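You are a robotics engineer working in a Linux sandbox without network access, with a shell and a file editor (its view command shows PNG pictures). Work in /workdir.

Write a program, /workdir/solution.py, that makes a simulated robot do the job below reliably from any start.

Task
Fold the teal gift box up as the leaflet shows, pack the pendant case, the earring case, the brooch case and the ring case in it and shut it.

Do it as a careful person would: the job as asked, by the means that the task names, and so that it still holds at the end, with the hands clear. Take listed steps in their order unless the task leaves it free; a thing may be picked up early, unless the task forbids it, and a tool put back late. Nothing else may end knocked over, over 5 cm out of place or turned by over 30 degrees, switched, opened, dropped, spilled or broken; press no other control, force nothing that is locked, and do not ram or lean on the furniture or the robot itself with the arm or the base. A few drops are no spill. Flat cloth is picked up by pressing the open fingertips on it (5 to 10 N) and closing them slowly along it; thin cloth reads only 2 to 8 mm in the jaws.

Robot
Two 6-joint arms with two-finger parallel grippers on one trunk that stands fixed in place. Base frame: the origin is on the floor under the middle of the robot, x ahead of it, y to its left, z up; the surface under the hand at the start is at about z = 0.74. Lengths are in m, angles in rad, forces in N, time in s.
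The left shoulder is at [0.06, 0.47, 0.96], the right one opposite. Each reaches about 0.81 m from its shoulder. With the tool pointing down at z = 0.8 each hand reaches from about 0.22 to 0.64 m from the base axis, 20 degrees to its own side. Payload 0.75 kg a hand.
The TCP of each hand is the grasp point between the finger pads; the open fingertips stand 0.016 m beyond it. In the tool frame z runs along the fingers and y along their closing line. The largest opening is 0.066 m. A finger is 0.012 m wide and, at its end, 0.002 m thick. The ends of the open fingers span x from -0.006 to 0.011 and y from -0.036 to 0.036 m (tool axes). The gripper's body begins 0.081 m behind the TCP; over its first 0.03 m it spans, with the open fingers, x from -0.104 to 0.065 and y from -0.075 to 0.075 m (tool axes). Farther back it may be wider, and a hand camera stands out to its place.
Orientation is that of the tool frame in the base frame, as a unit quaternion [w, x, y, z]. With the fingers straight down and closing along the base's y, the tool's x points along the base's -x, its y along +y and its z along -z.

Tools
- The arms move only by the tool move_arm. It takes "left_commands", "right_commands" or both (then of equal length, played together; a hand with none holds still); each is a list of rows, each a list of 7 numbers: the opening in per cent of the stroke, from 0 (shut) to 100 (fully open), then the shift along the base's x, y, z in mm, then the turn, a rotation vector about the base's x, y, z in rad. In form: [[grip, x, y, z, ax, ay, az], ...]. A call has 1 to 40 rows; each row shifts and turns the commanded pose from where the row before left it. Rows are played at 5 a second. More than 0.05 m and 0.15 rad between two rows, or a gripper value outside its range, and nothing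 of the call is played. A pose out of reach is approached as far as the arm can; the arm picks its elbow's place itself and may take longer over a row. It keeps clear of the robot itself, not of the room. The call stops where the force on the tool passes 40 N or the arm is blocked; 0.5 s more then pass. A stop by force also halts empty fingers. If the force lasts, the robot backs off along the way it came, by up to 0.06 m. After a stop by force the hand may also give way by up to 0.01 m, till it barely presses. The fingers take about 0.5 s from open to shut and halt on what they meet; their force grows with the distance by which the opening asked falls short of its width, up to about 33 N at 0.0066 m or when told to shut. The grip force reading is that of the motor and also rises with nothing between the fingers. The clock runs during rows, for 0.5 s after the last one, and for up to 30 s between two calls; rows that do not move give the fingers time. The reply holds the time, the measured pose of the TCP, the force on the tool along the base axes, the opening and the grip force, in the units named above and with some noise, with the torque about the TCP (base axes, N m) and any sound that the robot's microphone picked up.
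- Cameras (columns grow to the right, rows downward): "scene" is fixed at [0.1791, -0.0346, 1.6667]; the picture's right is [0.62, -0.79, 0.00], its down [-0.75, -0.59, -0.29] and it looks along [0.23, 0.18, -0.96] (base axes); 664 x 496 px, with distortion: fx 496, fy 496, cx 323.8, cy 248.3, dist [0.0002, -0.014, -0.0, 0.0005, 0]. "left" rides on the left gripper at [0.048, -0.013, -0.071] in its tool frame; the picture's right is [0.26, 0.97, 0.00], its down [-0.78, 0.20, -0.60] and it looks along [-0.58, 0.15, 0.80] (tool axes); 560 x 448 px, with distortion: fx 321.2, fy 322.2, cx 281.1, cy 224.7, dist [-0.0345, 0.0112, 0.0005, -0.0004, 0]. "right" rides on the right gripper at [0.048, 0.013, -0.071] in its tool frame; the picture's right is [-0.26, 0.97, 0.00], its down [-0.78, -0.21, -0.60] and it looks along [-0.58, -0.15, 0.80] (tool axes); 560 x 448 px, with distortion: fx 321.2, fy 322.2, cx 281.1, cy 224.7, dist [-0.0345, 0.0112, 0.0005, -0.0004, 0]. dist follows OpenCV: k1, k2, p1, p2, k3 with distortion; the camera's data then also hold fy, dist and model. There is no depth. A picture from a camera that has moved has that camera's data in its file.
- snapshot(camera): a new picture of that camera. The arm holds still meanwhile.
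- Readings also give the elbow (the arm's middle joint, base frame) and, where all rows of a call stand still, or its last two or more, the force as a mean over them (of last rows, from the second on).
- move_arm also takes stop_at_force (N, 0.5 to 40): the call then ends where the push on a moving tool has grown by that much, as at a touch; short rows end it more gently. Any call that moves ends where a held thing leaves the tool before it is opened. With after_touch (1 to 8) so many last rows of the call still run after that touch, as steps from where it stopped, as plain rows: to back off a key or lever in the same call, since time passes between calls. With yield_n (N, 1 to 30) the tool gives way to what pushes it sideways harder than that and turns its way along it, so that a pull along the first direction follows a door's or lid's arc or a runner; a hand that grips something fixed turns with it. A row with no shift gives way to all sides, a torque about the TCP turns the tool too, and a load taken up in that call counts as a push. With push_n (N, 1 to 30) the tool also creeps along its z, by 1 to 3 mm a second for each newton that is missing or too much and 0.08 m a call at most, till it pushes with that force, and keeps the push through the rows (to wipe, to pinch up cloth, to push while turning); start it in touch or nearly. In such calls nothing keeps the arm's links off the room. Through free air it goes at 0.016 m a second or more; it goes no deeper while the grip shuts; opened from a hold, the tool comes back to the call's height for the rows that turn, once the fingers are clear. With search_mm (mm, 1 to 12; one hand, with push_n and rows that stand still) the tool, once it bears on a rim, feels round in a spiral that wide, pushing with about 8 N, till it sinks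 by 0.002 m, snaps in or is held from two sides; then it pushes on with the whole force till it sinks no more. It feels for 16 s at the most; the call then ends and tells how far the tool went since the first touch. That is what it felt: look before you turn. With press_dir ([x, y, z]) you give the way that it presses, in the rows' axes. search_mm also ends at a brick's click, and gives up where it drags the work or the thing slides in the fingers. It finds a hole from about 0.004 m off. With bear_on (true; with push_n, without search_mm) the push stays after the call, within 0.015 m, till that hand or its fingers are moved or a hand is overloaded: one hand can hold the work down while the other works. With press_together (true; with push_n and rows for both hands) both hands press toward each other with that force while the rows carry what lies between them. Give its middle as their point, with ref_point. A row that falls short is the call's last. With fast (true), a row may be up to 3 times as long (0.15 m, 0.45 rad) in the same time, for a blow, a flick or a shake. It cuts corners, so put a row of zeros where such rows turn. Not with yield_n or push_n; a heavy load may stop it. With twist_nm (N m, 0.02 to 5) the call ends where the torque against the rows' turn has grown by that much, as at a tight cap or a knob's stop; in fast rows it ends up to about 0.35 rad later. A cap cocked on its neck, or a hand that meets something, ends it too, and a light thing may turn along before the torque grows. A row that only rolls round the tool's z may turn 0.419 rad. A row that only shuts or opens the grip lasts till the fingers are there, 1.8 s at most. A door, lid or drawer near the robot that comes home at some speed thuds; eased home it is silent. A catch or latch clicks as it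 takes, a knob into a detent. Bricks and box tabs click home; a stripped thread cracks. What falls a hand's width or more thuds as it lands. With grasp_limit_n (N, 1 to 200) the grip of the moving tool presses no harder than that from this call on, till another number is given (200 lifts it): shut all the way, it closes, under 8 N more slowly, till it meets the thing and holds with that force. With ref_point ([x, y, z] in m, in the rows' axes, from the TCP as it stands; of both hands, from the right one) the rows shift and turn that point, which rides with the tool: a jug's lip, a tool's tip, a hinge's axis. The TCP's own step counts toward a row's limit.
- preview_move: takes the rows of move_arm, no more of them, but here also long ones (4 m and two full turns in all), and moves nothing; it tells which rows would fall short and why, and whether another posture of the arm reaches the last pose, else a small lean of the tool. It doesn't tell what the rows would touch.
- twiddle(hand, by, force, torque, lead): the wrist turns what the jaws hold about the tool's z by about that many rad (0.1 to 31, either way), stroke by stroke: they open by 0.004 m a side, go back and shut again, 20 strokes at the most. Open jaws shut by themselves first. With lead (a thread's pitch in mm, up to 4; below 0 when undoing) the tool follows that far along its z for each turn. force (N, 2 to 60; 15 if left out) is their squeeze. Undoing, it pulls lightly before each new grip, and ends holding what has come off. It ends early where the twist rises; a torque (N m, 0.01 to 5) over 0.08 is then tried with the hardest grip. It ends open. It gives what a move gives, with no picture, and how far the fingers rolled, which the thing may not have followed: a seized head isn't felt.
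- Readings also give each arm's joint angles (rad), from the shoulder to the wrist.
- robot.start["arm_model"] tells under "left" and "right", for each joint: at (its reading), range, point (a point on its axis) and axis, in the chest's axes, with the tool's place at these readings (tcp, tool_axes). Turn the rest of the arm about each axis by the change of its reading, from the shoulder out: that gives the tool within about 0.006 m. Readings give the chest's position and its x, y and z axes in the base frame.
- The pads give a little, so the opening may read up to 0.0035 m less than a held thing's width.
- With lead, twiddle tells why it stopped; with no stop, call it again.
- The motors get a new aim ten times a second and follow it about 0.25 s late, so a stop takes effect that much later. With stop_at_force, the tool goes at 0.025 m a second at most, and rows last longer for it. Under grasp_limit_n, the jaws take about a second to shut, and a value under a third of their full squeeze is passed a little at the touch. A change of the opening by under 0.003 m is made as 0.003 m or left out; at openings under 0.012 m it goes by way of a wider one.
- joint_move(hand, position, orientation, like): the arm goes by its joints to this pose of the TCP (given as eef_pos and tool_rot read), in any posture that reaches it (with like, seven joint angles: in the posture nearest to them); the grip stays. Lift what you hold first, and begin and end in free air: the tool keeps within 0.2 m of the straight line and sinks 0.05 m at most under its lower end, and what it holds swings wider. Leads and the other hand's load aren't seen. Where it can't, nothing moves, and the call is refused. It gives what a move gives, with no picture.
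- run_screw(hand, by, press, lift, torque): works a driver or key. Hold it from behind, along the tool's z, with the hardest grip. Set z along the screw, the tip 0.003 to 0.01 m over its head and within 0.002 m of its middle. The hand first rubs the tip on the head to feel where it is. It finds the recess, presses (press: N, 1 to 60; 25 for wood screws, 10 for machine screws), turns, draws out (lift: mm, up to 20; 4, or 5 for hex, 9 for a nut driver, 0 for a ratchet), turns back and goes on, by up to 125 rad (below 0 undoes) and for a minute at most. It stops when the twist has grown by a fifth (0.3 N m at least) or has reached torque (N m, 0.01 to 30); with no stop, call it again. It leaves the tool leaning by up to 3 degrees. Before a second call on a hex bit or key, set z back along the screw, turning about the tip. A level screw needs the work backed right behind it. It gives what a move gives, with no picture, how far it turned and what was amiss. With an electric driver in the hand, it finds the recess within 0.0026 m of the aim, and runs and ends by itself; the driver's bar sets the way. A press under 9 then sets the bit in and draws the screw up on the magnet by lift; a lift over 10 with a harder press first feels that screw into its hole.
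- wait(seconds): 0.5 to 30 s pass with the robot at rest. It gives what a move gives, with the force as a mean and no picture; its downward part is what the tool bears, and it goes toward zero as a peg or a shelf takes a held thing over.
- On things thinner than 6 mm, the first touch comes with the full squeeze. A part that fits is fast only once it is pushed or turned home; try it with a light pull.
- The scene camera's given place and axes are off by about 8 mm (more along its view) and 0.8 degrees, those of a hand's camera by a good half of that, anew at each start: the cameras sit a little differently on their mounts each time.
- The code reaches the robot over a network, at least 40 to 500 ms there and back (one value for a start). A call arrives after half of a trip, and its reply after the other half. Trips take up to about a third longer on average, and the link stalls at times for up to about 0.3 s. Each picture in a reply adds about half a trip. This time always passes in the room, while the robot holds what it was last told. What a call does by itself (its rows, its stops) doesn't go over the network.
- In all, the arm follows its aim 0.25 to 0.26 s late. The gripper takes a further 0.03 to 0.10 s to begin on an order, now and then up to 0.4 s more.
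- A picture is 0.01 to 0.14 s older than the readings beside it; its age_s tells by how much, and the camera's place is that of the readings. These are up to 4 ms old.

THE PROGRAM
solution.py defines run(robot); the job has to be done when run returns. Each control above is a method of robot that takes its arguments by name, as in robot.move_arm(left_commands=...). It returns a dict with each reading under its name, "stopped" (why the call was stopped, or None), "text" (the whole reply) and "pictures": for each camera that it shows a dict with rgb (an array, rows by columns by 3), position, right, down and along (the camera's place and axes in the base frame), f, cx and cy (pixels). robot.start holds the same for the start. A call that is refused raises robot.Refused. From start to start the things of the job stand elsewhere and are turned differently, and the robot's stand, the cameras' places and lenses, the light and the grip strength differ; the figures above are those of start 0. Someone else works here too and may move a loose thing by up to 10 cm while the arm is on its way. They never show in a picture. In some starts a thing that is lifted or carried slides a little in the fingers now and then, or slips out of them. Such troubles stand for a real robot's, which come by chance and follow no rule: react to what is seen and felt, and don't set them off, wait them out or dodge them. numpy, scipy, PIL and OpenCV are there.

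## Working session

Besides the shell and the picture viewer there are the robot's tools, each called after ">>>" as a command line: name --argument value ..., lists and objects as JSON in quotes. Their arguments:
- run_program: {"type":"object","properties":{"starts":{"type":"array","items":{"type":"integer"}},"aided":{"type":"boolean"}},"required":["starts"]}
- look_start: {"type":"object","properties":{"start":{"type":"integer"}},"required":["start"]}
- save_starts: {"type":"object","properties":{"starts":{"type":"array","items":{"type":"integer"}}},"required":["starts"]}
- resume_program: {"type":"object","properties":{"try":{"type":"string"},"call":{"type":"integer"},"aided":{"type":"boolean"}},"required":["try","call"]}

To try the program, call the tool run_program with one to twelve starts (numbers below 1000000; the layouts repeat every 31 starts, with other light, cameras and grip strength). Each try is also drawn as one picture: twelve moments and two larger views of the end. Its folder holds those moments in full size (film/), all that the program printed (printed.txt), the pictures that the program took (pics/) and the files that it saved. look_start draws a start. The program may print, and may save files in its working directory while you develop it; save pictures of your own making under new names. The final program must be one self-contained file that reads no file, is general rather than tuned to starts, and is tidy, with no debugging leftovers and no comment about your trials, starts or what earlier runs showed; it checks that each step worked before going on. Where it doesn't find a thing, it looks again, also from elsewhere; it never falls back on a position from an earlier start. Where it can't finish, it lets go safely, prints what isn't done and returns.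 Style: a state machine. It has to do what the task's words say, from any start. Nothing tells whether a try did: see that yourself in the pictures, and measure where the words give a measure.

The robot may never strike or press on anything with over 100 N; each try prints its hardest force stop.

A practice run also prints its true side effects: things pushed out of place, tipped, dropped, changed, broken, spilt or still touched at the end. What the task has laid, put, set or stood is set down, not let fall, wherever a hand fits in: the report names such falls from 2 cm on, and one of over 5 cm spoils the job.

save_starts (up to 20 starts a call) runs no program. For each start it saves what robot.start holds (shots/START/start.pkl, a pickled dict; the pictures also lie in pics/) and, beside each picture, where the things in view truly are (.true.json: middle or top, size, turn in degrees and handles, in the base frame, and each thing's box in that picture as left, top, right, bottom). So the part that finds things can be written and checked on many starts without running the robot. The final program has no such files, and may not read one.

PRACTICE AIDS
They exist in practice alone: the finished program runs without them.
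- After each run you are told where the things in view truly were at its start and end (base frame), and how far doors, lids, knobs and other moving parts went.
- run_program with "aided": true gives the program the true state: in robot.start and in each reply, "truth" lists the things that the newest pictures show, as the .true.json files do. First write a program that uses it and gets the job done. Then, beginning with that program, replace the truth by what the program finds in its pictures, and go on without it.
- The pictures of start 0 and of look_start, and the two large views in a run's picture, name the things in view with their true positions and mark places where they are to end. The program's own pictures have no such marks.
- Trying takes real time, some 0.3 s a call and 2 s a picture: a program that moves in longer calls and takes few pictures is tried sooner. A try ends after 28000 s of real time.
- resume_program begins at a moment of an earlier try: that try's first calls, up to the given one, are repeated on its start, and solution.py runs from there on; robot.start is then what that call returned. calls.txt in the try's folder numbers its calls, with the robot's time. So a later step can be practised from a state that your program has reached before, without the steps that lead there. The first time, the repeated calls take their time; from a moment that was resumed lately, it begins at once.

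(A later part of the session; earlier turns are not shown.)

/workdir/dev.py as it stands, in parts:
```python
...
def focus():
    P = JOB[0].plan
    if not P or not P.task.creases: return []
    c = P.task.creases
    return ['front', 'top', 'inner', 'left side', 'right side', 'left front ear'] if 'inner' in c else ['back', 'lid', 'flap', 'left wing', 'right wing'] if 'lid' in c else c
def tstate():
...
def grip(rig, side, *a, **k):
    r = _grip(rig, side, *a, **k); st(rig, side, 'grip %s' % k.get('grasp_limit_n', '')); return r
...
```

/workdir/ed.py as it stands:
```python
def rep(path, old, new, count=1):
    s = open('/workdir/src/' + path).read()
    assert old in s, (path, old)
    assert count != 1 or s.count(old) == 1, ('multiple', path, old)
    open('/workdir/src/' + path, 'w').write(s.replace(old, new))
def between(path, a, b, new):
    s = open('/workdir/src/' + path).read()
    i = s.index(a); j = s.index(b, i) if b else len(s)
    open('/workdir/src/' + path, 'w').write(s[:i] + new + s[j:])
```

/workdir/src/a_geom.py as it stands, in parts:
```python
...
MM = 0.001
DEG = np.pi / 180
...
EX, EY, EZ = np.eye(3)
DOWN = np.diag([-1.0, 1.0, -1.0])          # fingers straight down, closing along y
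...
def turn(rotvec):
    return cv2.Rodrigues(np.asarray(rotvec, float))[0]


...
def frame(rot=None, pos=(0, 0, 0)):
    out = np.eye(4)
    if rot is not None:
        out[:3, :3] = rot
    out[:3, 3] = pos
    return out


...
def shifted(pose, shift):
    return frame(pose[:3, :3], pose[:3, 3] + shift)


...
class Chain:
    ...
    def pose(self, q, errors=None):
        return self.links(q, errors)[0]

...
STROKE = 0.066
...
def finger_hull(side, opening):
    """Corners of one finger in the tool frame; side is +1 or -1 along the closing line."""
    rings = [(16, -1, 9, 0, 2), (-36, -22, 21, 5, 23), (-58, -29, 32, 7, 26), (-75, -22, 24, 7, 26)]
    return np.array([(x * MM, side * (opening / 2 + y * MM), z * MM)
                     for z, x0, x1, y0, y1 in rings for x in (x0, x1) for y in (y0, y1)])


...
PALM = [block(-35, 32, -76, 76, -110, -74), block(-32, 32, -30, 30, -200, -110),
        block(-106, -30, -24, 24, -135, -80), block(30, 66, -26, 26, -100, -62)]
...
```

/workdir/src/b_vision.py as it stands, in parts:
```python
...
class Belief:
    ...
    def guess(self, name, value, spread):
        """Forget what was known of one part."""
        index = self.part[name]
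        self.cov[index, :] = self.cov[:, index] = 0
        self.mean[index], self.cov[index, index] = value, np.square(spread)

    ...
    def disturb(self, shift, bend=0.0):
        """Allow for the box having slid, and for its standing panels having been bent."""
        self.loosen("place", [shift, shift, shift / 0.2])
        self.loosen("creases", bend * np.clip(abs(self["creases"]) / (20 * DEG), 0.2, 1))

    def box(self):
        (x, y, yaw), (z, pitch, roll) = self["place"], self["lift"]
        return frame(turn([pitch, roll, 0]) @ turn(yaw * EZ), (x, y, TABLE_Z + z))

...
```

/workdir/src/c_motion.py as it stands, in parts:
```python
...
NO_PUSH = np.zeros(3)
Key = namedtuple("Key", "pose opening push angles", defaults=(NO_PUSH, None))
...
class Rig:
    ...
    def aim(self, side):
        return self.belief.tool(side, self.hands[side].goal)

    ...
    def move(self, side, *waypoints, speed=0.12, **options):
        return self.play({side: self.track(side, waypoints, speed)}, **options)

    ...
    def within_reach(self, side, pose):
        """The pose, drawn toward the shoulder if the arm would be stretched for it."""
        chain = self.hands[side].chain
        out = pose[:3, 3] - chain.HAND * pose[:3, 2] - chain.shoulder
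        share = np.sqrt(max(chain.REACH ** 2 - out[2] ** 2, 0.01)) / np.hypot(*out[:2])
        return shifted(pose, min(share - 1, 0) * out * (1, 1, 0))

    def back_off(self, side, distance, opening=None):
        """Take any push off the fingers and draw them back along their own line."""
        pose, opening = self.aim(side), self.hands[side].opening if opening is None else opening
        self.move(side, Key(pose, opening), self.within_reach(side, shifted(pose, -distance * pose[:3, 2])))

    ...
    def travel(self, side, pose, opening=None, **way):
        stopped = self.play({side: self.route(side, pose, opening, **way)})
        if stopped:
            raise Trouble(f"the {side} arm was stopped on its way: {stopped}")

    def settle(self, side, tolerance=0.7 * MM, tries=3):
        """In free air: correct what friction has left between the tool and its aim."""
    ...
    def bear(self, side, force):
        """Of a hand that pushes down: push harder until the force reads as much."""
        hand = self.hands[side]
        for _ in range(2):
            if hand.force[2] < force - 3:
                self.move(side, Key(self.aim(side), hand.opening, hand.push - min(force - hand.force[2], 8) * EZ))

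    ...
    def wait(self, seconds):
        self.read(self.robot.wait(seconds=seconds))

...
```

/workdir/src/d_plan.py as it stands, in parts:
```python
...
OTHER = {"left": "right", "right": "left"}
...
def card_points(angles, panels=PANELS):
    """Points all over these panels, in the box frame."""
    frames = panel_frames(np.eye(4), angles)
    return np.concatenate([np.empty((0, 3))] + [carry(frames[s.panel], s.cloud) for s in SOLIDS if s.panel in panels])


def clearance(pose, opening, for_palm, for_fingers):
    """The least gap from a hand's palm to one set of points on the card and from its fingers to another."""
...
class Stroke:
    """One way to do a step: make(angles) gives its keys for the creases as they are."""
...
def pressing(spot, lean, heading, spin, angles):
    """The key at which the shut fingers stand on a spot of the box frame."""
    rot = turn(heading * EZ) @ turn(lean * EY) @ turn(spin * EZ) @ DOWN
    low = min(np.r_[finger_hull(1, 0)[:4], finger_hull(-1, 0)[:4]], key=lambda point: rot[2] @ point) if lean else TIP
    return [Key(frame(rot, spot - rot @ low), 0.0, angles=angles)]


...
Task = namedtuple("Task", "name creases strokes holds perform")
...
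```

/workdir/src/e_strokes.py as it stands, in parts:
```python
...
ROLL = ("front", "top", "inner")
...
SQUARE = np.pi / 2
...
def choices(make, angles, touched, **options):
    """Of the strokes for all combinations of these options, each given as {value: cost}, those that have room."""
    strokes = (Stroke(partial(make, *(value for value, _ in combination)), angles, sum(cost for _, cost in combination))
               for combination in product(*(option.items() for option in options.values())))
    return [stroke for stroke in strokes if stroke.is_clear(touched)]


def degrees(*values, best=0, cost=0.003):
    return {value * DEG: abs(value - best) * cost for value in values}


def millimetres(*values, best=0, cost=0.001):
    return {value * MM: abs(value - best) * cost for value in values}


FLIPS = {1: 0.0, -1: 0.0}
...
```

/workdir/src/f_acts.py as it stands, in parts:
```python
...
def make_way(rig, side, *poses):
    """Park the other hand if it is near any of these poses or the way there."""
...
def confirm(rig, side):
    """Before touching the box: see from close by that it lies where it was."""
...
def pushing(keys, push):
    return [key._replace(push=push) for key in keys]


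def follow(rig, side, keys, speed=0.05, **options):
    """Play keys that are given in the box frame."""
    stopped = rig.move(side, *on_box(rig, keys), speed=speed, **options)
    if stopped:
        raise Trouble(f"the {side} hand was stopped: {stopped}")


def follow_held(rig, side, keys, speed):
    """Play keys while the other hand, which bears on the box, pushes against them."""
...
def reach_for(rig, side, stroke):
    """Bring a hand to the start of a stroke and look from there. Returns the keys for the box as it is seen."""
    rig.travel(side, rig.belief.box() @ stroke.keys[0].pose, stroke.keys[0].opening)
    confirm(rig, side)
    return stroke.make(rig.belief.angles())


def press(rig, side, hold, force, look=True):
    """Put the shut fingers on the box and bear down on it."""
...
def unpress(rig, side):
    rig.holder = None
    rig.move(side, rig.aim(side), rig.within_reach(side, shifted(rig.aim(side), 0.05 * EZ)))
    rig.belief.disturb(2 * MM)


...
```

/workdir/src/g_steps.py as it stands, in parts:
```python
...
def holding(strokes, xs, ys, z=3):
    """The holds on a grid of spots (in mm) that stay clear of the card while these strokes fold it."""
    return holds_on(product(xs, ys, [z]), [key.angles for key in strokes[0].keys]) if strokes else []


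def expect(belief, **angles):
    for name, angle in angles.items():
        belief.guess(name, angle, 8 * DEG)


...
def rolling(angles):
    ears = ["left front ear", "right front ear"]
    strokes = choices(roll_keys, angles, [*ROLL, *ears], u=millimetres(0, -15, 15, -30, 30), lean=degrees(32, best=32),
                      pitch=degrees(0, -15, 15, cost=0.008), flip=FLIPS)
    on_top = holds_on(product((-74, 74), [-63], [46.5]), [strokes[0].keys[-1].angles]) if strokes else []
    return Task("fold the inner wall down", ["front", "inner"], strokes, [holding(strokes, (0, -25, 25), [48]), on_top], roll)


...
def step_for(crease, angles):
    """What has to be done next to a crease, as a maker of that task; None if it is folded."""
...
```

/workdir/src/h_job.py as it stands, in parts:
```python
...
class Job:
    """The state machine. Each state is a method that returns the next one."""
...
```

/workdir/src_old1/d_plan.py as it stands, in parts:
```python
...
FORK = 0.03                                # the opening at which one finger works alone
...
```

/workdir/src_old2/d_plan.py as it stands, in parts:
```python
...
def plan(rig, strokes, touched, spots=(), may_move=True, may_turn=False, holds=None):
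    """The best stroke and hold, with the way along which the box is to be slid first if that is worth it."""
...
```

```bash
cd /workdir && ./LG '060*' | cut -c1-190 | head -60; awk '($1+0>=255 && $1+0<=330)' runs/060_start14/log.txt | cut -c1-170 | grep -E "^ *[0-9]+   |!" | head -60
```

```text
 86 PLAN 1s fold the right front ear in right 0.27 [2.653, -0.262, -1.0] [([0, 89, 19], [0.0, 0.0, 1.571])]  
105  look r ok 123/156 0.98 B 373 115 y-57.0 RF 82 ['RF 81(15)'] | T 377 118 742 y-57 t0 RF 84 
105 PLAN 1s fold the left back ear in left 0.37 [2.653, 0.0, -1.0] [([41, -89, 19], [0.349, 4.712, 4.712])]  
123  look l ok 141/144 0.98 B 374 117 y-56.7 LB 87 ['LB 90(10)'] | T 377 119 742 y-57 t0 LB 87 
123 PLAN 2s fold the right back ear in left 0.30 [2.653, 0.0, -1.0] [([-3, -88, 19], [0.349, 4.189, 1.571])] 4 [329.4 116.5 -16.7]
125 PLAN 3s fold the right back ear in left 0.30 [2.653, 0.0, -1.0] [([-3, -88, 19], [0.349, 4.189, 1.571])] 4 [329.2 116.3 -16.9]
134 PLAN 1s fold the right back ear in left 0.37 [2.653, 0.0, -1.0] [([-3, -88, 19], [0.349, 4.189, 1.571])]  
153  look l ok 122/127 0.99 B 325 114 y-17.1 RB 86 ['RB 87(19)'] | T 328 117 742 y-17 t0 RB 86 
153 PLAN 1s fold the left front ear in right 0.26 [2.653, 0.0, 1.0] [([43, 88, 19], [0.349, 0.524, 4.712])] 3 [369.6  84.4  12.9]
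155 PLAN 1s fold the left front ear in right 0.26 [2.653, 0.0, 1.0] [([43, 88, 19], [0.349, 0.524, 4.712])] 3 [369.6  84.4  12.9]
164 PLAN 1s fold the left front ear in right 0.31 [2.653, 0.0, 1.0] [([43, 88, 19], [0.349, 0.524, 4.712])]  
182  look r ok 176/186 0.98 B 369 86 y12.5 LF 87 ['LF 87(13)'] | T 372 88 742 y13 t0 LF 86 
182 PLAN 1s lift the inner left 0.25 [0.0, 0.0, -1.0] [] 5 [368.7 131.  -37.5]
184 PLAN 1s lift the inner left 0.25 [0.0, 0.0, -1.0] [] 5 [368.8 131.  -37.5]
193 PLAN 0s lift the inner left 0.40 [0.0, 0.0, -1.0] []  
202  look l ok 61/71 0.98 B 366 134 y-38.1 in 8 ['in 15(4)'] | T 368 134 742 y-38 t0 fr -0 top 8 in -1 Ls 83 Rs 81 LF 86 OFF [('top', -1, '8'), ('in', 8, '-1')]
205  look r ok 116/123 0.97 B 366 133 y-38.1 in 8 ['in 6(26)'] | T 368 134 742 y-38 t0 fr -0 top 8 in -1 Ls 83? Rs 81 LF 86 OFF [('top', 2, '8'), ('in', 8, '-1')]
205 PLAN 1s fold the front up right 0.30 [1.396, -0.03, 0.384, 0.0, -1.0] [([-25, 44, 19], [0.0, 0.0, 1.571])]  
212  look r ok 46/50 0.99 B 368 134 y-38.3   | T 368 134 741 y-38 t0 fr -0 top 8 in -1 Ls 83 Rs 81? LF 86 OFF [('in', 7, '-1')]
221  look r ok 249/267 0.98 B 367 135 y-37.5 fr 43 in 11 ['fr 36(39) in 18(26)'] | T 369 135 742 y-37 t0 fr 43 top 11 in 1 Ls 83 Rs 80? LF 86 OFF [('top', 3, '11'), ('in', 11, '1')]
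221 PLAN 2s crease the inner wall left 0.06 [0.0, 0.0, 1.0] [([38, 92, 21], [0.698, 0.524, 3.142])] 14 [ 352.5  179.7 -177.5]
223 PLAN 1s crease the inner wall left 0.06 [0.0, 0.0, 1.0] [([38, 92, 21], [0.698, 0.524, 3.142])] 14 [ 352.8  179.7 -177.4]
225  look l ok 78/80 0.99 B 367 134 y-37.2   | T 369 135 742 y-37 t0 fr 43 top 11 in 1 Ls 83 Rs 80? LF 86 OFF [('in', 11, '1')]
232  look l ok 101/134 0.99 B 353 182 y-177.6   | T 354 185 742 y-177 t0 fr 42 top 11 in 1 Ls 83 Rs 80 LF 86 OFF [('in', 11, '1')]
232 PLAN 1s crease the inner wall left 0.31 [0.0, 0.0, 1.0] [([38, 92, 21], [0.698, 0.524, 3.142])]  
240  look l ok 85/99 0.99 B 353 185 y-177.4   | T 355 186 741 y-177 t0 fr 42 top 11 in 1 Ls 83? Rs 80 LF 86 OFF [('top', 5, '11'), ('in', 11, '1')]
251  look l ok 161/171 0.98 B 351 184 y-177.1 in 35 fr 35 ['in 33(25) fr 36(26)'] | T 354 186 742 y-177 t0 fr 34 top 13 in 37 Ls 83 Rs 80 LF 86 
251 PLAN 3s fold the inner wall down left 0.11 [0.015, 0.559, 0.262, 1.0] [([2, 51, 21], [0.698, 1.047, 3.142]), ([79, -56, 60], [0.698, 1.047, 1.571])] 2 [ 365.7  183.8 -157.1]
253 PLAN 3s fold the inner wall down left 0.11 [0.015, 0.559, 0.262, 1.0] [([2, 51, 21], [0.698, 1.047, 3.142]), ([79, -56, 60], [0.698, 1.047, 1.571])] 2 [ 365.6  183.7 -157.1]
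262 PLAN 1s fold the inner wall down left 0.15 [0.015, 0.559, 0.262, 1.0] [([2, 51, 21], [0.698, 1.047, 3.142]), ([79, -56, 60], [0.698, 1.047, 1.571])]  
271  look l FAIL 33/68 0.93 B 364 185 y-157.7   | T 366 186 741 y-157 t0 fr 34 top 13 in 37 Ls 83 Rs 80 LF 86 
303  look l ok 126/126 0.99 B 375 140 y-110.9 fr 52 in 72 ['fr 114(0) in 42(0)', 'fr 21(2) in 99(0)', 'fr 51(25) in 75(6)'] | T 376 143 742 y-111 t0 fr 52 top 41 in 70 Ls 83 Rs 81 LF 86 
303 PLAN 3s fold the inner wall down right 0.11 [-0.03, 0.559, 0.0, -1.0] [([-4, 56, 17], [0.698, 2.094, 1.571]), ([-79, -55, 59], [0.698, 2.094, 0.0])] 6 [374.7  80.  -50.9]
305 PLAN 4s fold the inner wall down right 0.11 [-0.03, 0.559, 0.0, -1.0] [([-4, 56, 17], [0.698, 2.094, 1.571]), ([-79, -55, 59], [0.698, 2.094, 0.0])] 6 [375.   80.2 -50.9]
314 PLAN 1s fold the inner wall down right 0.22 [-0.03, 0.559, 0.0, -1.0] [([-4, 56, 17], [0.698, 2.094, 1.571]), ([-79, -55, 59], [0.698, 2.094, 0.0])]  
338  look r ok 68/80 0.99 B 378 86 y-51.5 fr 51 in 73 ['fr 51(29) in 72(6)'] | T 380 87 741 y-51 t0 fr 53 top 32 in 70 Ls 83 Rs 81 LF 86 
338 PLAN 1s fold the inner wall down right 0.21 [-0.03, 0.559, 0.0, -1.0] [([-4, 56, 17], [0.698, 2.094, 1.571]), ([-79, -55, 59], [0.698, 2.094, 0.0])]  
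   ! 354 move_arm stopped in row 4 (right hand): the held thing left the tool; the commanded pose is now the measured one ['stopped in row 4 (right hand): the held thing left the tool; the c
   ! 358 move_arm stopped in row 2 (right hand): the held thing left the tool; the commanded pose is now the measured one ['stopped in row 2 (right hand): the held thing left the tool; the c
   ! 359 joint_move stopped (right hand): the held thing left the tool; the commanded pose is now the measured one ['stopped (right hand): the held thing left the tool; the commanded pose is
382  look r ok 55/56 0.99 B 386 90 y-57.2 fr 64 in 64 ['fr 69(2) in 72(2)'] | T 398 93 741 y-57 t0 fr 53 top 34 in 70 Ls 83 Rs 81 LF 86 OFF [('Rs', 72, '81'), ('fr', 64, '53')]
385  look l ok 231/254 0.95 B 395 90 y-57.1 fr 54 in 63 ['fr 51(6) in 72(5)'] | T 398 93 741 y-57 t0 fr 53 top 34 in 70 Ls 83 Rs 81? LF 86 OFF [('Ls', 72, '83'), ('LF', 94, '86'), ('in', 63,
385 PLAN 1s fold the inner wall down right 0.15 [-0.03, 0.559, 0.0, -1.0] [([-4, 56, 17], [0.698, 2.094, 1.571]), ([-79, -55, 59], [0.698, 2.094, 0.0])]  
388  look l ok 59/95 0.97 B 395 90 y-57.6   | T 398 93 741 y-57 t0 fr 53 top 34? in 70 Ls 83 Rs 81 LF 86 OFF [('Ls', 72, '83'), ('LF', 94, '86'), ('in', 63, '70')]
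393  look r ok 62/68 0.99 B 396 90 y-57.2   | T 399 92 741 y-57 t0 fr 53 top 34 in 70 Ls 83 Rs 81 LF 86? OFF [('Ls', 72, '83'), ('in', 63, '70')]
423  look r FAIL 9/9 0.98 B 396 90 y-57.2 fr 53 in 68 ['fr 54(7) in 0(7)', 'fr 54(2) in 69(2)', 'fr 54(2) in 69(2)'] | T 411 96 742 y-62 t0 fr 53 top 34 in 71 Ls 83 Rs 81 LF 86 
426  look l ok 86/96 0.96 B 395 87 y-62.4 fr 73 in 68 ['fr 75(5) in 78(2)'] | T 411 96 742 y-62 t0 fr 53 top 34 in 71 Ls 83 Rs 81 LF 86 OFF [('fr', 73, '53'), ('top', 27, '34')]
426 PLAN 1s fold the inner wall down right 0.14 [-0.03, 0.559, 0.0, -1.0] [([-4, 56, 17], [0.698, 2.094, 1.571]), ([-79, -55, 59], [0.698, 2.094, 0.0])]  
428  look l FAIL 27/80 0.99 B 395 87 y-62.4   | T 411 96 742 y-62 t0 fr 53 top 34 in 71 Ls 83 Rs 81 LF 86 OFF [('fr', 73, '53'), ('top', 27, '34')]
429  look s ok 240/275 0.96 B 404 91 y-62.4   | T 411 96 742 y-62 t0 fr 53 top 34 in 71 Ls 83 Rs 81 LF 86 OFF [('fr', 65, '53')]
434  look r ok 37/44 1.00 B 407 95 y-62.5   | T 410 97 741 y-62 t0 fr 53 top 34 in 71 Ls 82 Rs 81 LF 86? OFF [('fr', 64, '53')]
   ! 440 move_arm stopped in row 4 (right hand): the held thing left the tool; the commanded pose is now the measured one ['stopped in row 4 (right hand): the held thing left the tool; the c
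   ! 445 move_arm stopped in row 4 (right hand): the held thing left the tool; the commanded pose is now the measured one ['stopped in row 4 (right hand): the held thing left the tool; the c
   ! 446 joint_move stopped (right hand): the held thing left the tool; the commanded pose is now the measured one ['stopped (right hand): the held thing left the tool; the commanded pose is
   ! 447 joint_move stopped (right hand): the held thing left the tool; the commanded pose is now the measured one ['stopped (right hand): the held thing left the tool; the commanded pose is
   ! 449 move_arm stopped in row 2 (right hand): the held thing left the tool; the commanded pose is now the measured one ['stopped in row 2 (right hand): the held thing left the tool; the c
   ! 450 joint_move stopped (right hand): the held thing left the tool; the commanded pose is now the measured one ['stopped (right hand): the held thing left the tool; the commanded pose is
   ! 451 joint_move stopped (right hand): the held thing left the tool; the commanded pose is now the measured one ['stopped (right hand): the held thing left the tool; the commanded pose is
   ! 452 move_arm stopped in row 1 (right hand): the held thing left the tool; the commanded pose is now the measured one ['stopped in row 1 (right hand): the held thing left the tool; the c
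477  look r ok 55/56 0.99 B 418 95 y-67.3 fr 56 in 69 ['fr 84(1) in 72(0)'] | T 422 100 742 y-67 t0 fr 53 top 34 in 71 Ls 83 Rs 81 LF 86 
256   f [35, 15, 36] l [-84  -2  20] miss [ 2.2 -2.3 -1.3] F [-1  0  1] w 29.7 | T 354 186 742 y-177 t0 fr 34 top 13 in 37 Ls 83 Rs 80? LF 86
257   grip 15 l [-83  -3  19] miss [ 3.2 -2.8 -2.8] F [ 0 -2  5] w 2.2 | T 349 185 741 y-177 t0 fr 34 top 13 in 37 Ls 90 Rs 80? LF 86
259   grip 200 l [-95 -32  20] miss [ 0.1 -1.7 -2.4] F [ 2 -1 -2] w 30.2 | T 366 187 742 y-157 t0 fr 34 top 13 in 37 Ls 83 Rs 80? LF 86
268   f [35, 15, 36] r [-6 43  7] miss [-4.1 -1.4  0.4] F [ 0 -2 14] w 0.0 | T 366 187 741 y-157 t0 fr 34 top 13 in 37? Ls 83 Rs 80 LF 86
273   h [34, 14, 38] l [ -17 -130   45] miss [-1.7  0.7  0.4] F [ 3 -3  1] w 47.9 | T 366 186 741 y-157 t0 fr 36 top 13 in 37 Ls 83 Rs 80 LF 86
274   h [61, 18, 44] l [-14 -93  57] miss [ 0.5  0.5 -1.2] F [ 3 -4  2] w 47.9 | T 366 186 741 y-157 t0 fr 68 top 14 in 39 Ls 83 Rs 80 LF 86
275   h [88, 22, 50] l [-15 -58  47] miss [-0.2 -2.2 -2.8] F [ 3 -4  3] w 47.9 | T 366 186 741 y-157 t0 fr 91 top 20 in 53 Ls 83 Rs 79 LF 92
276   h [88, 22, 64] l [-15 -53  40] miss [-0.1 -1.9 -2. ] F [ 1 -6  5] w 43.7 | T 366 186 741 y-157 t0 fr 91 top 25 in 62 Ls 83 Rs 79 LF 97
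277   h [88, 22, 79] l [-15 -53  35] miss [ 0.1 -2.2 -1.6] F [ 3 -4  6] w 40.9 | T 366 186 741 y-157 t0 fr 91 top 28 in 75 Ls 82 Rs 79 LF 96
278   h [88, 22, 93] l [-15 -53  32] miss [ 0.1 -1.8  0.6] F [ 3 -5  8] w 38.1 | T 366 186 741 y-157 t0 fr 91 top 28 in 86 Ls 82 Rs 80 LF 97
279   h [88, 22, 108] l [-15 -52  29] miss [-0.5  1.1  2.4] F [ 3 -3 10] w 31.6 | T 366 186 741 y-157 t0 fr 91 top 27 in 98 Ls 82 Rs 81 LF 94
280   h [88, 33, 117] l [-16 -55  26] miss [-0.6  2.7  6. ] F [ 6 -7 17] w 25.8 | T 366 186 741 y-157 t0 fr 89 top 29 in 110 Ls 83 Rs 83 LF 90
281   h [88, 55, 122] l [-16 -57  25] miss [-0.9  6.8 11.9] F [ 0  2 25] w 21.6 | T 366 186 741 y-157 t0 fr 89 top 31 in 115 Ls 84 Rs 84 LF 89
283   grip  l [-16 -62  21] miss [-0.6  1.8  7.4] F [ 0 -1 16] w 10.4 | T 366 186 741 y-157 t0 fr 91 top 49 in 123 Ls 86 Rs 86 LF 90
287   f [88, 55, 122] r [ 78 -68  45] miss [ 0.2 -1.5 -2.6] F [ 0  0 22] w 0.0 | T 366 186 742 y-157 t1 fr 91 top 60 in 119 Ls 87 Rs 87 LF 90
290   grip 9 l [-16 -63  18] miss [-0.7  0.9  5.2] F [ 0  2 12] w 8.7 | T 366 186 742 y-157 t0 fr 90 top 66 in 114 Ls 88 Rs 88 LF 90
292   grip 6 l [-16 -63  18] miss [-0.7  0.8  4.9] F [-1  1 12] w 9.0 | T 366 186 742 y-157 t1 fr 90 top 69 in 111 Ls 88 Rs 88 LF 90
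294   grip 3 l [-16 -63  16] miss [-0.7  0.5  3.2] F [-1  3  8] w 9.2 | T 366 186 742 y-157 t1 fr 90 top 71 in 110 Ls 88 Rs 88 LF 90
296   grip 1 l [-15 -64  16] miss [-0.3  0.   2.6] F [-1  2  8] w 9.2 | T 366 187 742 y-157 t1 fr 90 top 72 in 109 Ls 88 Rs 88 LF 90
298   grip 200 l [-15 -66  12] miss [ 0.4 -2.2 -1. ] F [-1  0  1] w 30.2 | T 366 187 742 y-157 t1 fr 90 top 72 in 106 Ls 88 Rs 88 LF 90
308   f [51, 37, 75] l [-89  -4  20] miss [-2.2 -3.9 -2.1] F [0 1 2] w 30.0 | T 376 143 742 y-111 t0 fr 52 top 41 in 70 Ls 83 Rs 81? LF 86
309   grip 15 l [-88  -5  18] miss [-1.8 -4.9 -4.1] F [0 1 4] w 2.2 | T 377 144 741 y-111 t0 fr 52 top 41 in 70 Ls 90 Rs 81? LF 87
311   grip 200 l [ 10 -53  23] miss [-2.   0.1  0. ] F [-4 -4  1] w 30.2 | T 381 87 742 y-51 t0 fr 52 top 41 in 70 Ls 83 Rs 81 LF 86
319   f [51, 37, 75] l [ 7 51  4] miss [ 2.1  2.1 -0.3] F [ 1  0 17] w 0.0 | T 382 86 741 y-51 t0 fr 52 top 41? in 70 Ls 83 Rs 81 LF 86
322   h [51, 36, 76] r [ 31 -87  35] miss [ 0.7 -0.3 -1.1] F [ 3 -6  2] w 48.2 | T 382 86 741 y-51 t0 fr 60 top 42 in 70 Ls 83 Rs 81 LF 86
323   h [70, 29, 80] r [ 30 -71  33] miss [ 0.3 -1.4 -2.6] F [ 3 -7  4] w 48.2 | T 382 86 741 y-51 t0 fr 76 top 42 in 69 Ls 83 Rs 85 LF 87
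324   h [88, 22, 84] r [ 31 -56  24] miss [ 0.8 -1.5 -4.3] F [ 4 -7  6] w 51.5 | T 382 86 741 y-51 t0 fr 85 top 43 in 70 Ls 83 Rs 92 LF 89
325   h [88, 22, 91] r [ 31 -53  25] miss [ 0.8 -1.1 -0.7] F [ 3 -9 10] w 43.1 | T 382 86 741 y-51 t0 fr 84 top 43 in 72 Ls 83 Rs 92 LF 88
326   h [88, 22, 98] r [ 31 -52  27] miss [ 0.8 -0.4  1.3] F [  5 -14  13] w 39.8 | T 382 86 741 y-51 t0 fr 87 top 29 in 87 Ls 83 Rs 93 LF 89
327   h [88, 22, 105] r [ 31 -52  29] miss [0.7 1.1 3.9] F [  5 -10  11] w 37.2 | T 382 86 741 y-51 t0 fr 89 top 18 in 98 Ls 83 Rs 93 LF 90
328   h [88, 22, 112] r [ 31 -51  30] miss [0.9 2.6 6.4] F [  5 -10  11] w 35.6 | T 382 86 741 y-51 t0 fr 91 top 13 in 103 Ls 83 Rs 93 LF 92
329   h [88, 33, 117] r [ 31 -51  32] miss [ 0.9  5.8 13. ] F [  5 -14  16] w 34.7 | T 382 86 741 y-51 t0 fr 91 top 13 in 103 Ls 83 Rs 93 LF 97
330   h [88, 55, 122] r [ 31 -52  32] miss [ 0.9 12.  20.2] F [-2  9  9] w 34.7 | T 382 86 741 y-51 t0 fr 91 top 13 in 104 Ls 83 Rs 92 LF 97
```

```bash
cd /workdir && awk '($1+0>=331 && $1+0<=382)' runs/060_start14/log.txt | cut -c1-170 | grep -E "^ *[0-9]+   " | head -40; python3 - <<'E'
import pickle,numpy as np
C=pickle.load(open('/workdir/runs/060_start14/calls.pkl','rb'))
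for n,name,kw,r in C:
    if 283<=n<=303: print(n,name,[k for k in kw],r.get('clock'),r.get('left_gripper_force'),r.get('right_ft_force'),[ (t['centre'],t['yaw']) for t in (r.get('truth') or {}).get('things',[]) if t['name']=='teal gift box'] if isinstance(r.get('truth'),dict) else [(t['centre'],t['yaw']) for t in r.get('truth',[]) if t['name']=='teal gift box'])
E
```

```text
332   grip  r [ 31 -52  32] miss [ 0.9 11.6 20.2] F [1 2 5] w 33.9 | T 382 86 741 y-51 t0 fr 91 top 12 in 105 Ls 83 Rs 92 LF 97
333   grip 200 r [ 31 -52  32] miss [ 0.8 11.5 20.2] F [-1  5  5] w 34.2 | T 382 86 741 y-51 t0 fr 91 top 15 in 102 Ls 83 Rs 92 LF 95
344   f [51, 29, 73] l [ 6 51  4] miss [ 1.4  2.3 -0.4] F [-1  0 15] w 0.0 | T 380 87 741 y-51 t0 fr 53 top 32? in 70 Ls 83 Rs 81 LF 86
347   h [52, 28, 74] r [ 32 -91  39] miss [ 2.1 -1.5 -1.2] F [ 4 -5  2] w 47.9 | T 380 87 741 y-51 t0 fr 56 top 33 in 70 Ls 83 Rs 81 LF 86
348   h [70, 25, 78] r [ 32 -72  35] miss [ 2.2 -1.8 -3.8] F [ 2 -7  4] w 47.9 | T 380 87 741 y-51 t0 fr 72 top 37 in 73 Ls 83 Rs 81 LF 86
349   h [88, 22, 82] r [ 31 -56  25] miss [ 1.5 -1.6 -4.6] F [ 3 -6  5] w 51.2 | T 380 87 741 y-51 t0 fr 86 top 37 in 75 Ls 83 Rs 87 LF 89
350   h [88, 22, 89] r [ 32 -56  20] miss [ 2.2 -4.3 -6.9] F [ 2 -5  4] w 43.1 | T 380 87 741 y-51 t0 fr 84 top 38 in 88 Ls 84 Rs 84 LF 88
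351   h [88, 22, 96] r [ 32 -55  19] miss [ 2.1 -2.8 -7.2] F [ 3 -5  1] w 37.5 | T 380 87 741 y-51 t0 fr 85 top 40 in 91 Ls 84 Rs 84 LF 89
352   h [88, 22, 104] r [ 32 -56  19] miss [ 2.1 -2.7 -6.4] F [ 3 -7  3] w 34.4 | T 380 87 741 y-51 t0 fr 86 top 42 in 94 Ls 85 Rs 85 LF 89
353   h [88, 22, 111] r [ 32 -56  18] miss [ 2.2 -2.2 -5.6] F [ 3 -6  2] w 29.4 | T 380 87 741 y-51 t0 fr 87 top 42 in 100 Ls 85 Rs 85 LF 89
357   h [88, 33, 117] r [ 32 -59  17] miss [ 1.6 -1.5 -1.7] F [  5 -10  -1] w 22.4 | T 381 88 741 y-51 t0 fr 89 top 47 in 107 Ls 86 Rs 86 LF 89
361   h [88, 55, 122] r [ 31 -62  16] miss [0.7 1.9 4.1] F [ 1 -4  8] w 12.0 | T 381 89 741 y-51 t0 fr 90 top 54 in 118 Ls 87 Rs 87 LF 90
363   grip  r [ 30 -63  14] miss [0.5 0.6 2.1] F [ 1 -3 12] w 8.1 | T 381 89 741 y-51 t0 fr 91 top 59 in 120 Ls 87 Rs 87 LF 90
367   f [88, 55, 122] l [-78 -70  45] miss [-5.8 -3.4 -4.5] F [ 0 -3 17] w 0.0 | T 382 90 742 y-51 t0 fr 91 top 60 in 119 Ls 87 Rs 87 LF 90
369   grip 9 r [ 30 -62  14] miss [0.1 1.9 1.8] F [ 1 -3 10] w 8.1 | T 382 90 742 y-51 t0 fr 91 top 60 in 119 Ls 88 Rs 88 LF 90
371   grip 6 r [ 30 -62  14] miss [0.  2.  1.8] F [ 0 -2 11] w 8.1 | T 383 90 742 y-51 t0 fr 91 top 61 in 119 Ls 88 Rs 88 LF 90
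373   grip 3 r [ 30 -61  14] miss [-0.1  2.3  1.9] F [ 1 -2 10] w 8.1 | T 383 90 742 y-51 t1 fr 91 top 61 in 118 Ls 88 Rs 88 LF 90
375   grip 1 r [ 30 -61  14] miss [-0.1  2.4  1.9] F [ 2 -2 11] w 8.1 | T 383 91 742 y-51 t1 fr 91 top 61 in 118 Ls 88 Rs 88 LF 90
377   grip 200 r [ 31 -63   9] miss [ 0.6  1.  -2.8] F [ 1 -3  2] w 30.5 | T 383 90 742 y-51 t0 fr 90 top 62 in 103 Ls 88 Rs 88 LF 90
283 move_arm ['left_commands'] 696.2 21.1 [0.8, -0.2, 19.7] [([0.366, 0.186, 0.741], -157.0)]
284 move_arm ['right_commands'] 699.1 27.5 [5.7, 8.0, -3.4] [([0.366, 0.186, 0.742], -157.0)]
285 move_arm ['right_commands'] 703.7 27.9 [-3.2, -11.4, 0.7] [([0.366, 0.186, 0.742], -157.0)]
286 move_arm ['right_commands'] 704.8 27.9 [-1.1, 0.2, 1.6] [([0.366, 0.186, 0.742], -157.0)]
287 move_arm ['right_commands'] 707.6 27.9 [0.0, 0.4, 21.6] [([0.366, 0.186, 0.742], -157.0)]
288 move_arm ['right_commands'] 708.6 28.7 [-1.1, -3.2, 22.2] [([0.366, 0.186, 0.742], -157.0)]
289 move_arm ['right_commands'] 709.7 27.8 [-2.4, -6.9, 24.4] [([0.366, 0.186, 0.742], -157.0)]
290 move_arm ['left_commands', 'grasp_limit_n'] 710.5 10.3 [-2.9, -8.1, 24.2] [([0.366, 0.186, 0.742], -157.0)]
291 wait ['seconds'] 712.1 10.0 [-2.7, -8.2, 25.7] [([0.366, 0.186, 0.742], -157.0)]
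292 move_arm ['left_commands', 'grasp_limit_n'] 713.4 7.4 [-2.4, -6.6, 26.1] [([0.366, 0.186, 0.742], -157.0)]
293 wait ['seconds'] 715.0 7.2 [-2.1, -7.1, 26.3] [([0.366, 0.186, 0.742], -157.0)]
294 move_arm ['left_commands', 'grasp_limit_n'] 715.9 4.3 [-1.3, -6.6, 25.8] [([0.366, 0.186, 0.742], -157.0)]
295 wait ['seconds'] 717.5 3.9 [-1.0, -4.7, 26.1] [([0.366, 0.186, 0.742], -157.0)]
296 move_arm ['left_commands', 'grasp_limit_n'] 718.8 3.1 [-1.8, -5.6, 26.2] [([0.366, 0.187, 0.742], -157.0)]
297 wait ['seconds'] 720.5 3.5 [-1.9, -4.4, 27.0] [([0.366, 0.187, 0.742], -157.0)]
298 move_arm ['left_commands', 'grasp_limit_n'] 721.5 0.1 [-1.4, -4.5, 27.2] [([0.366, 0.187, 0.742], -157.0)]
299 move_arm ['left_commands'] 722.7 0.1 [-2.3, -4.4, 26.4] [([0.366, 0.187, 0.742], -157.0)]
300 move_arm ['right_commands'] 726.5 0.1 [1.2, 1.4, -5.0] [([0.359, 0.184, 0.765], -156.0)]
301 move_arm ['right_commands'] 732.5 0.0 [5.3, 2.5, -1.3] [([0.376, 0.143, 0.742], -111.0)]
302 move_arm ['left_commands'] 734.5 0.1 [3.5, 2.6, 0.0] [([0.376, 0.143, 0.742], -111.0)]
303 snapshot ['camera'] None None None [([0.376, 0.143, 0.742], -111.0)]
```

```bash
cd /workdir && python3 - <<'E'
from ed import *
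between('d_plan.py','def pressing(','# A task is one step','''def pressing(spot, lean, heading, spin, angles):
    """The key at which the shut fingers stand on a spot of the box frame."""
    rot = turn(heading * EZ) @ turn(lean * EY) @ turn(spin * EZ) @ DOWN
    tip = np.r_[finger_hull(1, 0)[:4], finger_hull(-1, 0)[:4]]
    low = tip[tip @ rot[2] < (tip @ rot[2]).min() + 0.3 * MM].mean(axis=0)
    return [Key(frame(rot, spot - rot @ low), 0.0, angles=angles)]


TILTS = [(0, 0), *product((20, 40), range(0, 360, 30))]


def holds_on(spots, stages, tilts=TILTS, spins=(0, 90, 180, 270)):
    """Ways to press on one of these spots (in mm) that keep clear of the card in all these stages of folding."""
    spots = np.array(list(spots)) * MM
    points = np.concatenate([card_points(angles) for angles in stages])
    points = points[points[:, 2] > spots[0, 2] + 3 * MM]
    holds = [Stroke(partial(pressing, spot, lean * DEG, heading * DEG, spin * DEG), stages[0], lean / 300)
             for spot, (lean, heading), spin in product(spots, tilts, spins)]
    return [hold for hold in holds if hold.corners[:8 * len(PALM), 2].min() > 0.015
            and clearance(hold.poses[0], 0.0, points, points) > 4 * MM]


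''')
between('g_steps.py','def rolling(','def step_for(','''def rolling(angles):
    ears = ["left front ear", "right front ear"]
    strokes = choices(roll_keys, angles, [*ROLL, *ears], u=millimetres(0, -15, 15, -30, 30), lean=degrees(32, best=32),
                      pitch=degrees(0, -15, 15, cost=0.008), flip=FLIPS)
    across = list(product((30, 40, 50), (0, -30, 30, 150, 180, 210))), (90, 270)       # the fingertips lie across the wall
    on_top = holds_on(product((-72, 72), [-61], [46.5]), [strokes[0].keys[-1].angles], *across) if strokes else []
    return Task("fold the inner wall down", ["front", "inner"], strokes, [holding(strokes, (0, -25, 25), [48]), on_top], roll)


def roll(rig, plan):
    """Roll the front over its ears, pinch it and latch it; if it does not latch, let it unroll gently."""
    side, other, belief = plan.side, OTHER[plan.side], rig.belief
    press(rig, other, plan.holds[0], 18.0)
    keys = reach_for(rig, side, plan.stroke)
    follow_held(rig, side, keys[1:], 0.04)
    rig.move(side, Key(rig.aim(side), 0.0))
    if rig.grip(side, 0.0) < 14 * MM and latch(rig, side, plan.holds[1]):
        rig.grip(side, FORK, grasp_limit_n=200)
        rig.back_off(side, 0.05)
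        expect(belief, front=89 * DEG, top=81 * DEG, inner=99 * DEG)
        for name in ("left side", "right side", "left front ear", "right front ear"):
            belief.guess(name, 88.5 * DEG, 2 * DEG)
    else:
        if not rig.holder:
            press(rig, other, plan.holds[0], 18.0, look=False)
        follow(rig, side, pushing(keys[::-1], NO_PUSH), 0.06, grasp_limit_n=200)
        expect(belief, front=52 * DEG, top=25 * DEG, inner=68 * DEG)
    unpress(rig, other)
    belief.disturb(5 * MM)


def latch(rig, side, hold):
    """The other hand presses on the wall top while this one eases its pinch. Returns whether the tabs clicked home."""
    other, rig.sounds = OTHER[side], ""
    expect(rig.belief, front=SQUARE, top=58 * DEG, inner=122 * DEG)
    unpress(rig, other)
    for inward in (0, 3 * MM, -3 * MM):
        press(rig, other, hold, 28.0, look=False, aside=inward * EY)
        for squeeze in (8, 4, 1):
            rig.grip(side, 0.0, grasp_limit_n=squeeze)
            rig.wait(1.0)
            if rig.sounds.count("click") >= 2:
                return True
        rig.grip(side, 0.0, grasp_limit_n=200)
        unpress(rig, other)
    return False


''')
between('f_acts.py','def press(','def unpress(','''def press(rig, side, hold, force, look=True, aside=np.zeros(3)):
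    """Put the shut fingers on the box and bear down on it."""
    key = hold.keys[0]._replace(pose=shifted(hold.poses[0], aside))

    def over(height):
        return rig.within_reach(side, shifted(rig.belief.box() @ key.pose, height * EZ))

    if look:
        make_way(rig, side, over(0))
        rig.travel(side, over(0.04), STROKE)
        confirm(rig, side)
    rig.travel(side, over(0.04), 0.0)
    rig.move(side, over(0.007))
    if key.pose[2, 3] > 0.04:                  # the top of a wall is narrow
        rig.settle(side)
    rig.holder = side
    follow(rig, side, [key, key._replace(push=-force * EZ)], 0.03)
    rig.bear(side, force)
    rig.belief.disturb(2 * MM)


''')
E
sed -i "s/'right side', 'left front ear'\] if 'inner'/'right side', 'left front ear', 'right front ear'] if 'inner'/" dev.py
cat > x0.py <<'E'
SPLIT=('shut',)
RESUME='/workdir/runs/060_start14/ck_251.pkl'
Job.SETBACKS=3; Job.TRIES=2
E
./mk.sh x0.py && python3 dry.py 14 | grep -E "PLAN|TROUBLE|END|Error|File" | cut -c1-170
```

```text
 29 PLAN 0s lift the left side left 0.40 [0.0, 0.0, 1.0] []  
 40 PLAN 2s fold the left side up left 0.23 [2.601, 0.0, 0.559, 0.524, 1.0] [([48, -45, 19], [0.349, 5.236, 4.712])]  
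 59 PLAN 0s lift the right side left 0.09 [0.0, 0.0, -1.0] []  
 70 PLAN 2s fold the right side up right 0.28 [2.601, 0.03, 0.559, 0.262, -1.0] [([-46, 40, 19], [0.0, 0.0, 0.0])]  
 88 PLAN 1s fold the right front ear in right 0.25 [2.653, -0.262, 1.0] [([0, 89, 19], [0.0, 0.0, 1.571])]  
109 PLAN 1s fold the left back ear in left 0.34 [2.653, 0.0, -1.0] [([44, -89, 19], [0.349, 4.712, 1.571])]  
129 PLAN 3s fold the right back ear in left 0.31 [2.653, 0.0, -1.0] [([-36, -85, 19], [0.0, 0.0, 0.0])] 5 [310.5  82.2  -5.1]
131 PLAN 3s fold the right back ear in left 0.31 [2.653, 0.0, -1.0] [([-36, -85, 19], [0.0, 0.0, 0.0])] 5 [310.5  82.2  -5.1]
140 PLAN 1s fold the right back ear in left 0.40 [2.653, 0.0, -1.0] [([-36, -85, 19], [0.0, 0.0, 0.0])]  
160 PLAN 1s fold the left front ear in right 0.30 [2.653, -0.262, 1.0] [([4, 85, 19], [0.0, 0.0, 0.0])] 4 [370.5  82.2  14.9]
162 PLAN 1s fold the left front ear in right 0.30 [2.653, -0.262, 1.0] [([4, 85, 19], [0.0, 0.0, 0.0])] 4 [370.5  82.2  14.9]
171 PLAN 1s fold the left front ear in right 0.37 [2.653, -0.262, 1.0] [([4, 85, 19], [0.0, 0.0, 0.0])]  
191 PLAN 1s lift the inner left 0.27 [0.015, 0.0, -1.0] [] 3 [325.5 127.2 -15.1]
193 PLAN 1s lift the inner left 0.27 [0.015, 0.0, -1.0] [] 3 [325.5 127.2 -15.1]
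202 PLAN 0s lift the inner left 0.36 [0.015, 0.0, -1.0] []  
213 PLAN 1s fold the front up right 0.32 [1.396, -0.03, 0.559, -0.262, -1.0] [([-21, 40, 19], [0.0, 0.0, 0.0])]  
231 PLAN 2s crease the inner wall right 0.05 [0.0, 0.262, -1.0] [([39, 92, 18], [0.349, 0.524, 0.0])] 6 [340.5  37.2   4.9]
233 PLAN 2s crease the inner wall right 0.05 [0.0, 0.262, -1.0] [([39, 92, 18], [0.349, 0.524, 0.0])] 6 [340.5  37.2   4.9]
242 PLAN 1s crease the inner wall right 0.15 [0.0, 0.262, -1.0] [([39, 92, 18], [0.349, 0.524, 0.0])]  
262 PLAN 3s fold the inner wall down right 0.14 [-0.015, 0.559, 0.0, -1.0] [([-24, 58, 17], [0.698, 1.047, 1.571]), ([-82, -60, 60], [0.698, 2.618, 1.571])] 3 [385.5  37.
264 PLAN 2s fold the inner wall down right 0.14 [-0.015, 0.559, 0.0, -1.0] [([-24, 58, 17], [0.698, 1.047, 1.571]), ([-82, -60, 60], [0.698, 2.618, 1.571])] 3 [385.5  37.
273 PLAN 1s fold the inner wall down right 0.20 [-0.015, 0.559, 0.0, -1.0] [([-24, 58, 17], [0.698, 1.047, 1.571]), ([-82, -60, 60], [0.698, 2.618, 1.571])]  
301 PLAN 0s lift the right wing left 0.39 [0.0, 0.0, 1.0] []  
313 PLAN 2s lift the flap left 0.36 [0.015, 0.0, 1.0] []  
324 PLAN 3s fold the flap up left 0.17 [1.955, 0.0, 0.384, 0.262, 1.0] [([-33, 138, 21], [0.698, 3.665, 3.142])]  
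343 PLAN 11s lift the left wing left 0.37 [0.0, 0.0, 1.0] [] 1 [385.5  22.2   4.9]
345 PLAN 9s lift the left wing left 0.37 [0.0, 0.0, 1.0] [] 1 [385.5  22.2   4.9]
354 PLAN 0s lift the left wing left 0.40 [0.0, 0.0, 1.0] []  
365 PLAN 16s fold the right wing up left 0.25 [2.845, 0.0, 0.559, 0.0, 1.0] [([-54, 146, 19], [0.349, 3.142, 1.571])] 6 [460.5  37.2  64.9]
367 PLAN 17s fold the right wing up left 0.25 [2.845, 0.0, 0.559, 0.0, 1.0] [([-54, 146, 19], [0.349, 3.142, 1.571])] 6 [460.5  37.2  64.9]
376 PLAN 2s fold the left wing up right 0.32 [2.845, -0.015, 0.384, -0.262, -1.0] [([54, 210, 19], [0.0, 0.0, 0.0])]  
394 PLAN 1s fold the right wing up left 0.31 [2.845, 0.0, 0.559, 0.0, 1.0] [([-49, 153, 21], [0.349, 4.189, 3.142])]  
412 PLAN 3s raise the back wall left 0.21 [0.17, 0.0, 0.5, -1.0] [([60, -66, 62], [0.698, 4.712, 3.142])] 7 [355.5 112.2  -5.1]
414 PLAN 3s raise the back wall left 0.21 [0.17, 0.0, 0.5, -1.0] [([60, -66, 62], [0.698, 4.712, 3.142])] 7 [355.5 112.2  -5.1]
423 PLAN 1s raise the back wall left 0.33 [0.17, 0.0, 0.5, -1.0] [([60, -66, 62], [0.698, 4.712, 3.142])]  
446 PLAN 0s pack the pendant case right 0.16 [] []  
461 PLAN 0s pack the earring case right 0.07 [] []  
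476 PLAN 2s pack the brooch case right 0.26 [] [] 3 [310.5  67.2 -35.1]
477 PLAN 2s pack the brooch case right 0.26 [] [] 3 [310.5  67.2 -35.1]
488 PLAN 0s pack the brooch case right 0.35 [] []  
503 PLAN 0s pack the ring case right 0.27 [] []  
516 PLAN 0s shut the lid left 0.32 [0.0, 0.489, 0.0, 1.0] [([11, -72, 55], [0.0, 0.803, 0.524, 1.0])]  
END 552 {} [] Ls - Rs - LF - RF - LB - RB - fr - top - in - bk - lid - Lw - Rw - flap -
```

>>> resume_program --try "060_start14" --call 165 --aided true

```text
start 14: the program ran to its end; ended at 543 s after 35 calls; force stops 1, the hardest at 50 N; side effects: none; picture: runs/061_start14/film.png
truly, at the start (base frame, m): teal gift box middle [0.374, 0.113, 0.741], turned -55.0 degrees; pendant case middle [0.412, -0.235, 0.752], turned 6.0 degrees; teal gift box inside top [0.376, 0.114, 0.743], turned -55.0 degrees; earring case middle [0.494, -0.232, 0.752], turned -4.0 degrees; brooch case middle [0.409, -0.155, 0.752], turned -1.0 degrees; ring case middle [0.491, -0.152, 0.752], turned 10.0 degrees; order tray middle [0.451, -0.193, 0.744], turned 2.0 degrees; polishing cloth middle [0.458, -0.447, 0.756], its own corners [[0.374, -0.413, 0.741], [0.354, -0.495, 0.742], [0.524, -0.445, 0.741], [0.495, -0.322, 0.741]], 32% lying open; teal gift box front wall middle [0.303, 0.063, 0.741], turned to -0.0 degrees (shut 90.0, open 0.0); teal gift box wall top middle [0.284, 0.05, 0.741], turned to -0.0 degrees (shut 90.0, open 0.0); teal gift box inner wall middle [0.265, 0.037, 0.741], turned to 0.0 degrees (shut 90.0, open 0.0); teal gift box left front ear middle [0.241, 0.15, 0.741], turned to -0.0 degrees (shut 90.0, open 0.0); teal gift box left side middle [0.313, 0.2, 0.741], turned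 to 0.0 degrees (shut 90.0, open 0.0); teal gift box right front ear middle [0.363, -0.025, 0.741], turned to -0.0 degrees (shut 90.0, open 0.0); teal gift box right side middle [0.435, 0.026, 0.741], turned to 0.0 degrees (shut 90.0, open 0.0); teal gift box back wall middle [0.445, 0.163, 0.741], turned to -0.0 degrees (shut 90.0, open 0.0)
truly, at the end (base frame, m): teal gift box middle [0.372, 0.088, 0.741], turned 13.0 degrees; pendant case middle [0.412, -0.235, 0.752], turned 6.0 degrees; teal gift box inside top [0.371, 0.089, 0.743], turned 13.0 degrees; earring case middle [0.494, -0.232, 0.752], turned -4.0 degrees; brooch case middle [0.409, -0.155, 0.752], turned -1.0 degrees; ring case middle [0.491, -0.152, 0.752], turned 10.0 degrees; teal gift box lid flap middle [0.318, 0.327, 0.741], turned to -0.0 degrees (shut 90.0, open 0.0); polishing cloth middle [0.458, -0.447, 0.756], its own corners [[0.374, -0.413, 0.741], [0.354, -0.495, 0.742], [0.524, -0.445, 0.741], [0.495, -0.322, 0.741]], 32% lying open; folded work t-shirt middle [0.422, 0.541, 0.769], turned -89.0 degrees; folded work t-shirt middle [0.428, 0.533, 0.749], turned -91.0 degrees; teal gift box lid middle [0.335, 0.252, 0.742], turned to -0.0 degrees (shut 90.0, open 0.0); teal gift box right lid wing middle [0.429, 0.275, 0.742], turned to 0.2 degrees (shut 90.0, open 0.0); teal gift box left lid wing middle [0.24, 0.233, 0.742], turned to 0.0 degrees (shut 90.0, open 0.0); teal gift box back wall middle [0.353, 0.173, 0.742], turned to 0.0 degrees (shut 90.0, open 0.0); order tray middle [0.451, -0.193, 0.744], turned 2.0 degrees; teal gift box right back ear middle [0.423, 0.166, 0.765], turned to 85.8 degrees (shut 90.0, open 0.0)
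truly, parts that move: teal gift box front wall turns from 90 (shut) to 0 (open) degrees: -0 at the start, -0 to 0.3 on the way, 0 at the end; teal gift box wall top turns from 90 (shut) to 0 (open) degrees: -0 at the start, -0 to 0.3 on the way, 0.3 at the end; teal gift box inner wall turns from 90 (shut) to 0 (open) degrees: 0 at the start, 0 to 0 on the way, 0 at the end; teal gift box left front ear turns from 90 (shut) to 0 (open) degrees: -0 at the start, -6.9 to -0 on the way, -6.9 at the end; teal gift box left side turns from 90 (shut) to 0 (open) degrees: 0 at the start, 0 to 89.5 on the way, 82.7 at the end; teal gift box right front ear turns from 90 (shut) to 0 (open) degrees: -0 at the start, -0.6 to 144 on the way, 83.6 at the end; teal gift box right side turns from 90 (shut) to 0 (open) degrees: 0 at the start, 0 to 89.9 on the way, 81 at the end; teal gift box back wall turns from 90 (shut) to 0 (open) degrees: -0 at the start, -0.2 to 0.4 on the way, 0 at the end
Not done: folding the box, packing the pendant case, packing the earring case, packing the brooch case, packing the ring case, shutting the lid (the front of the box is not to be seen).
```

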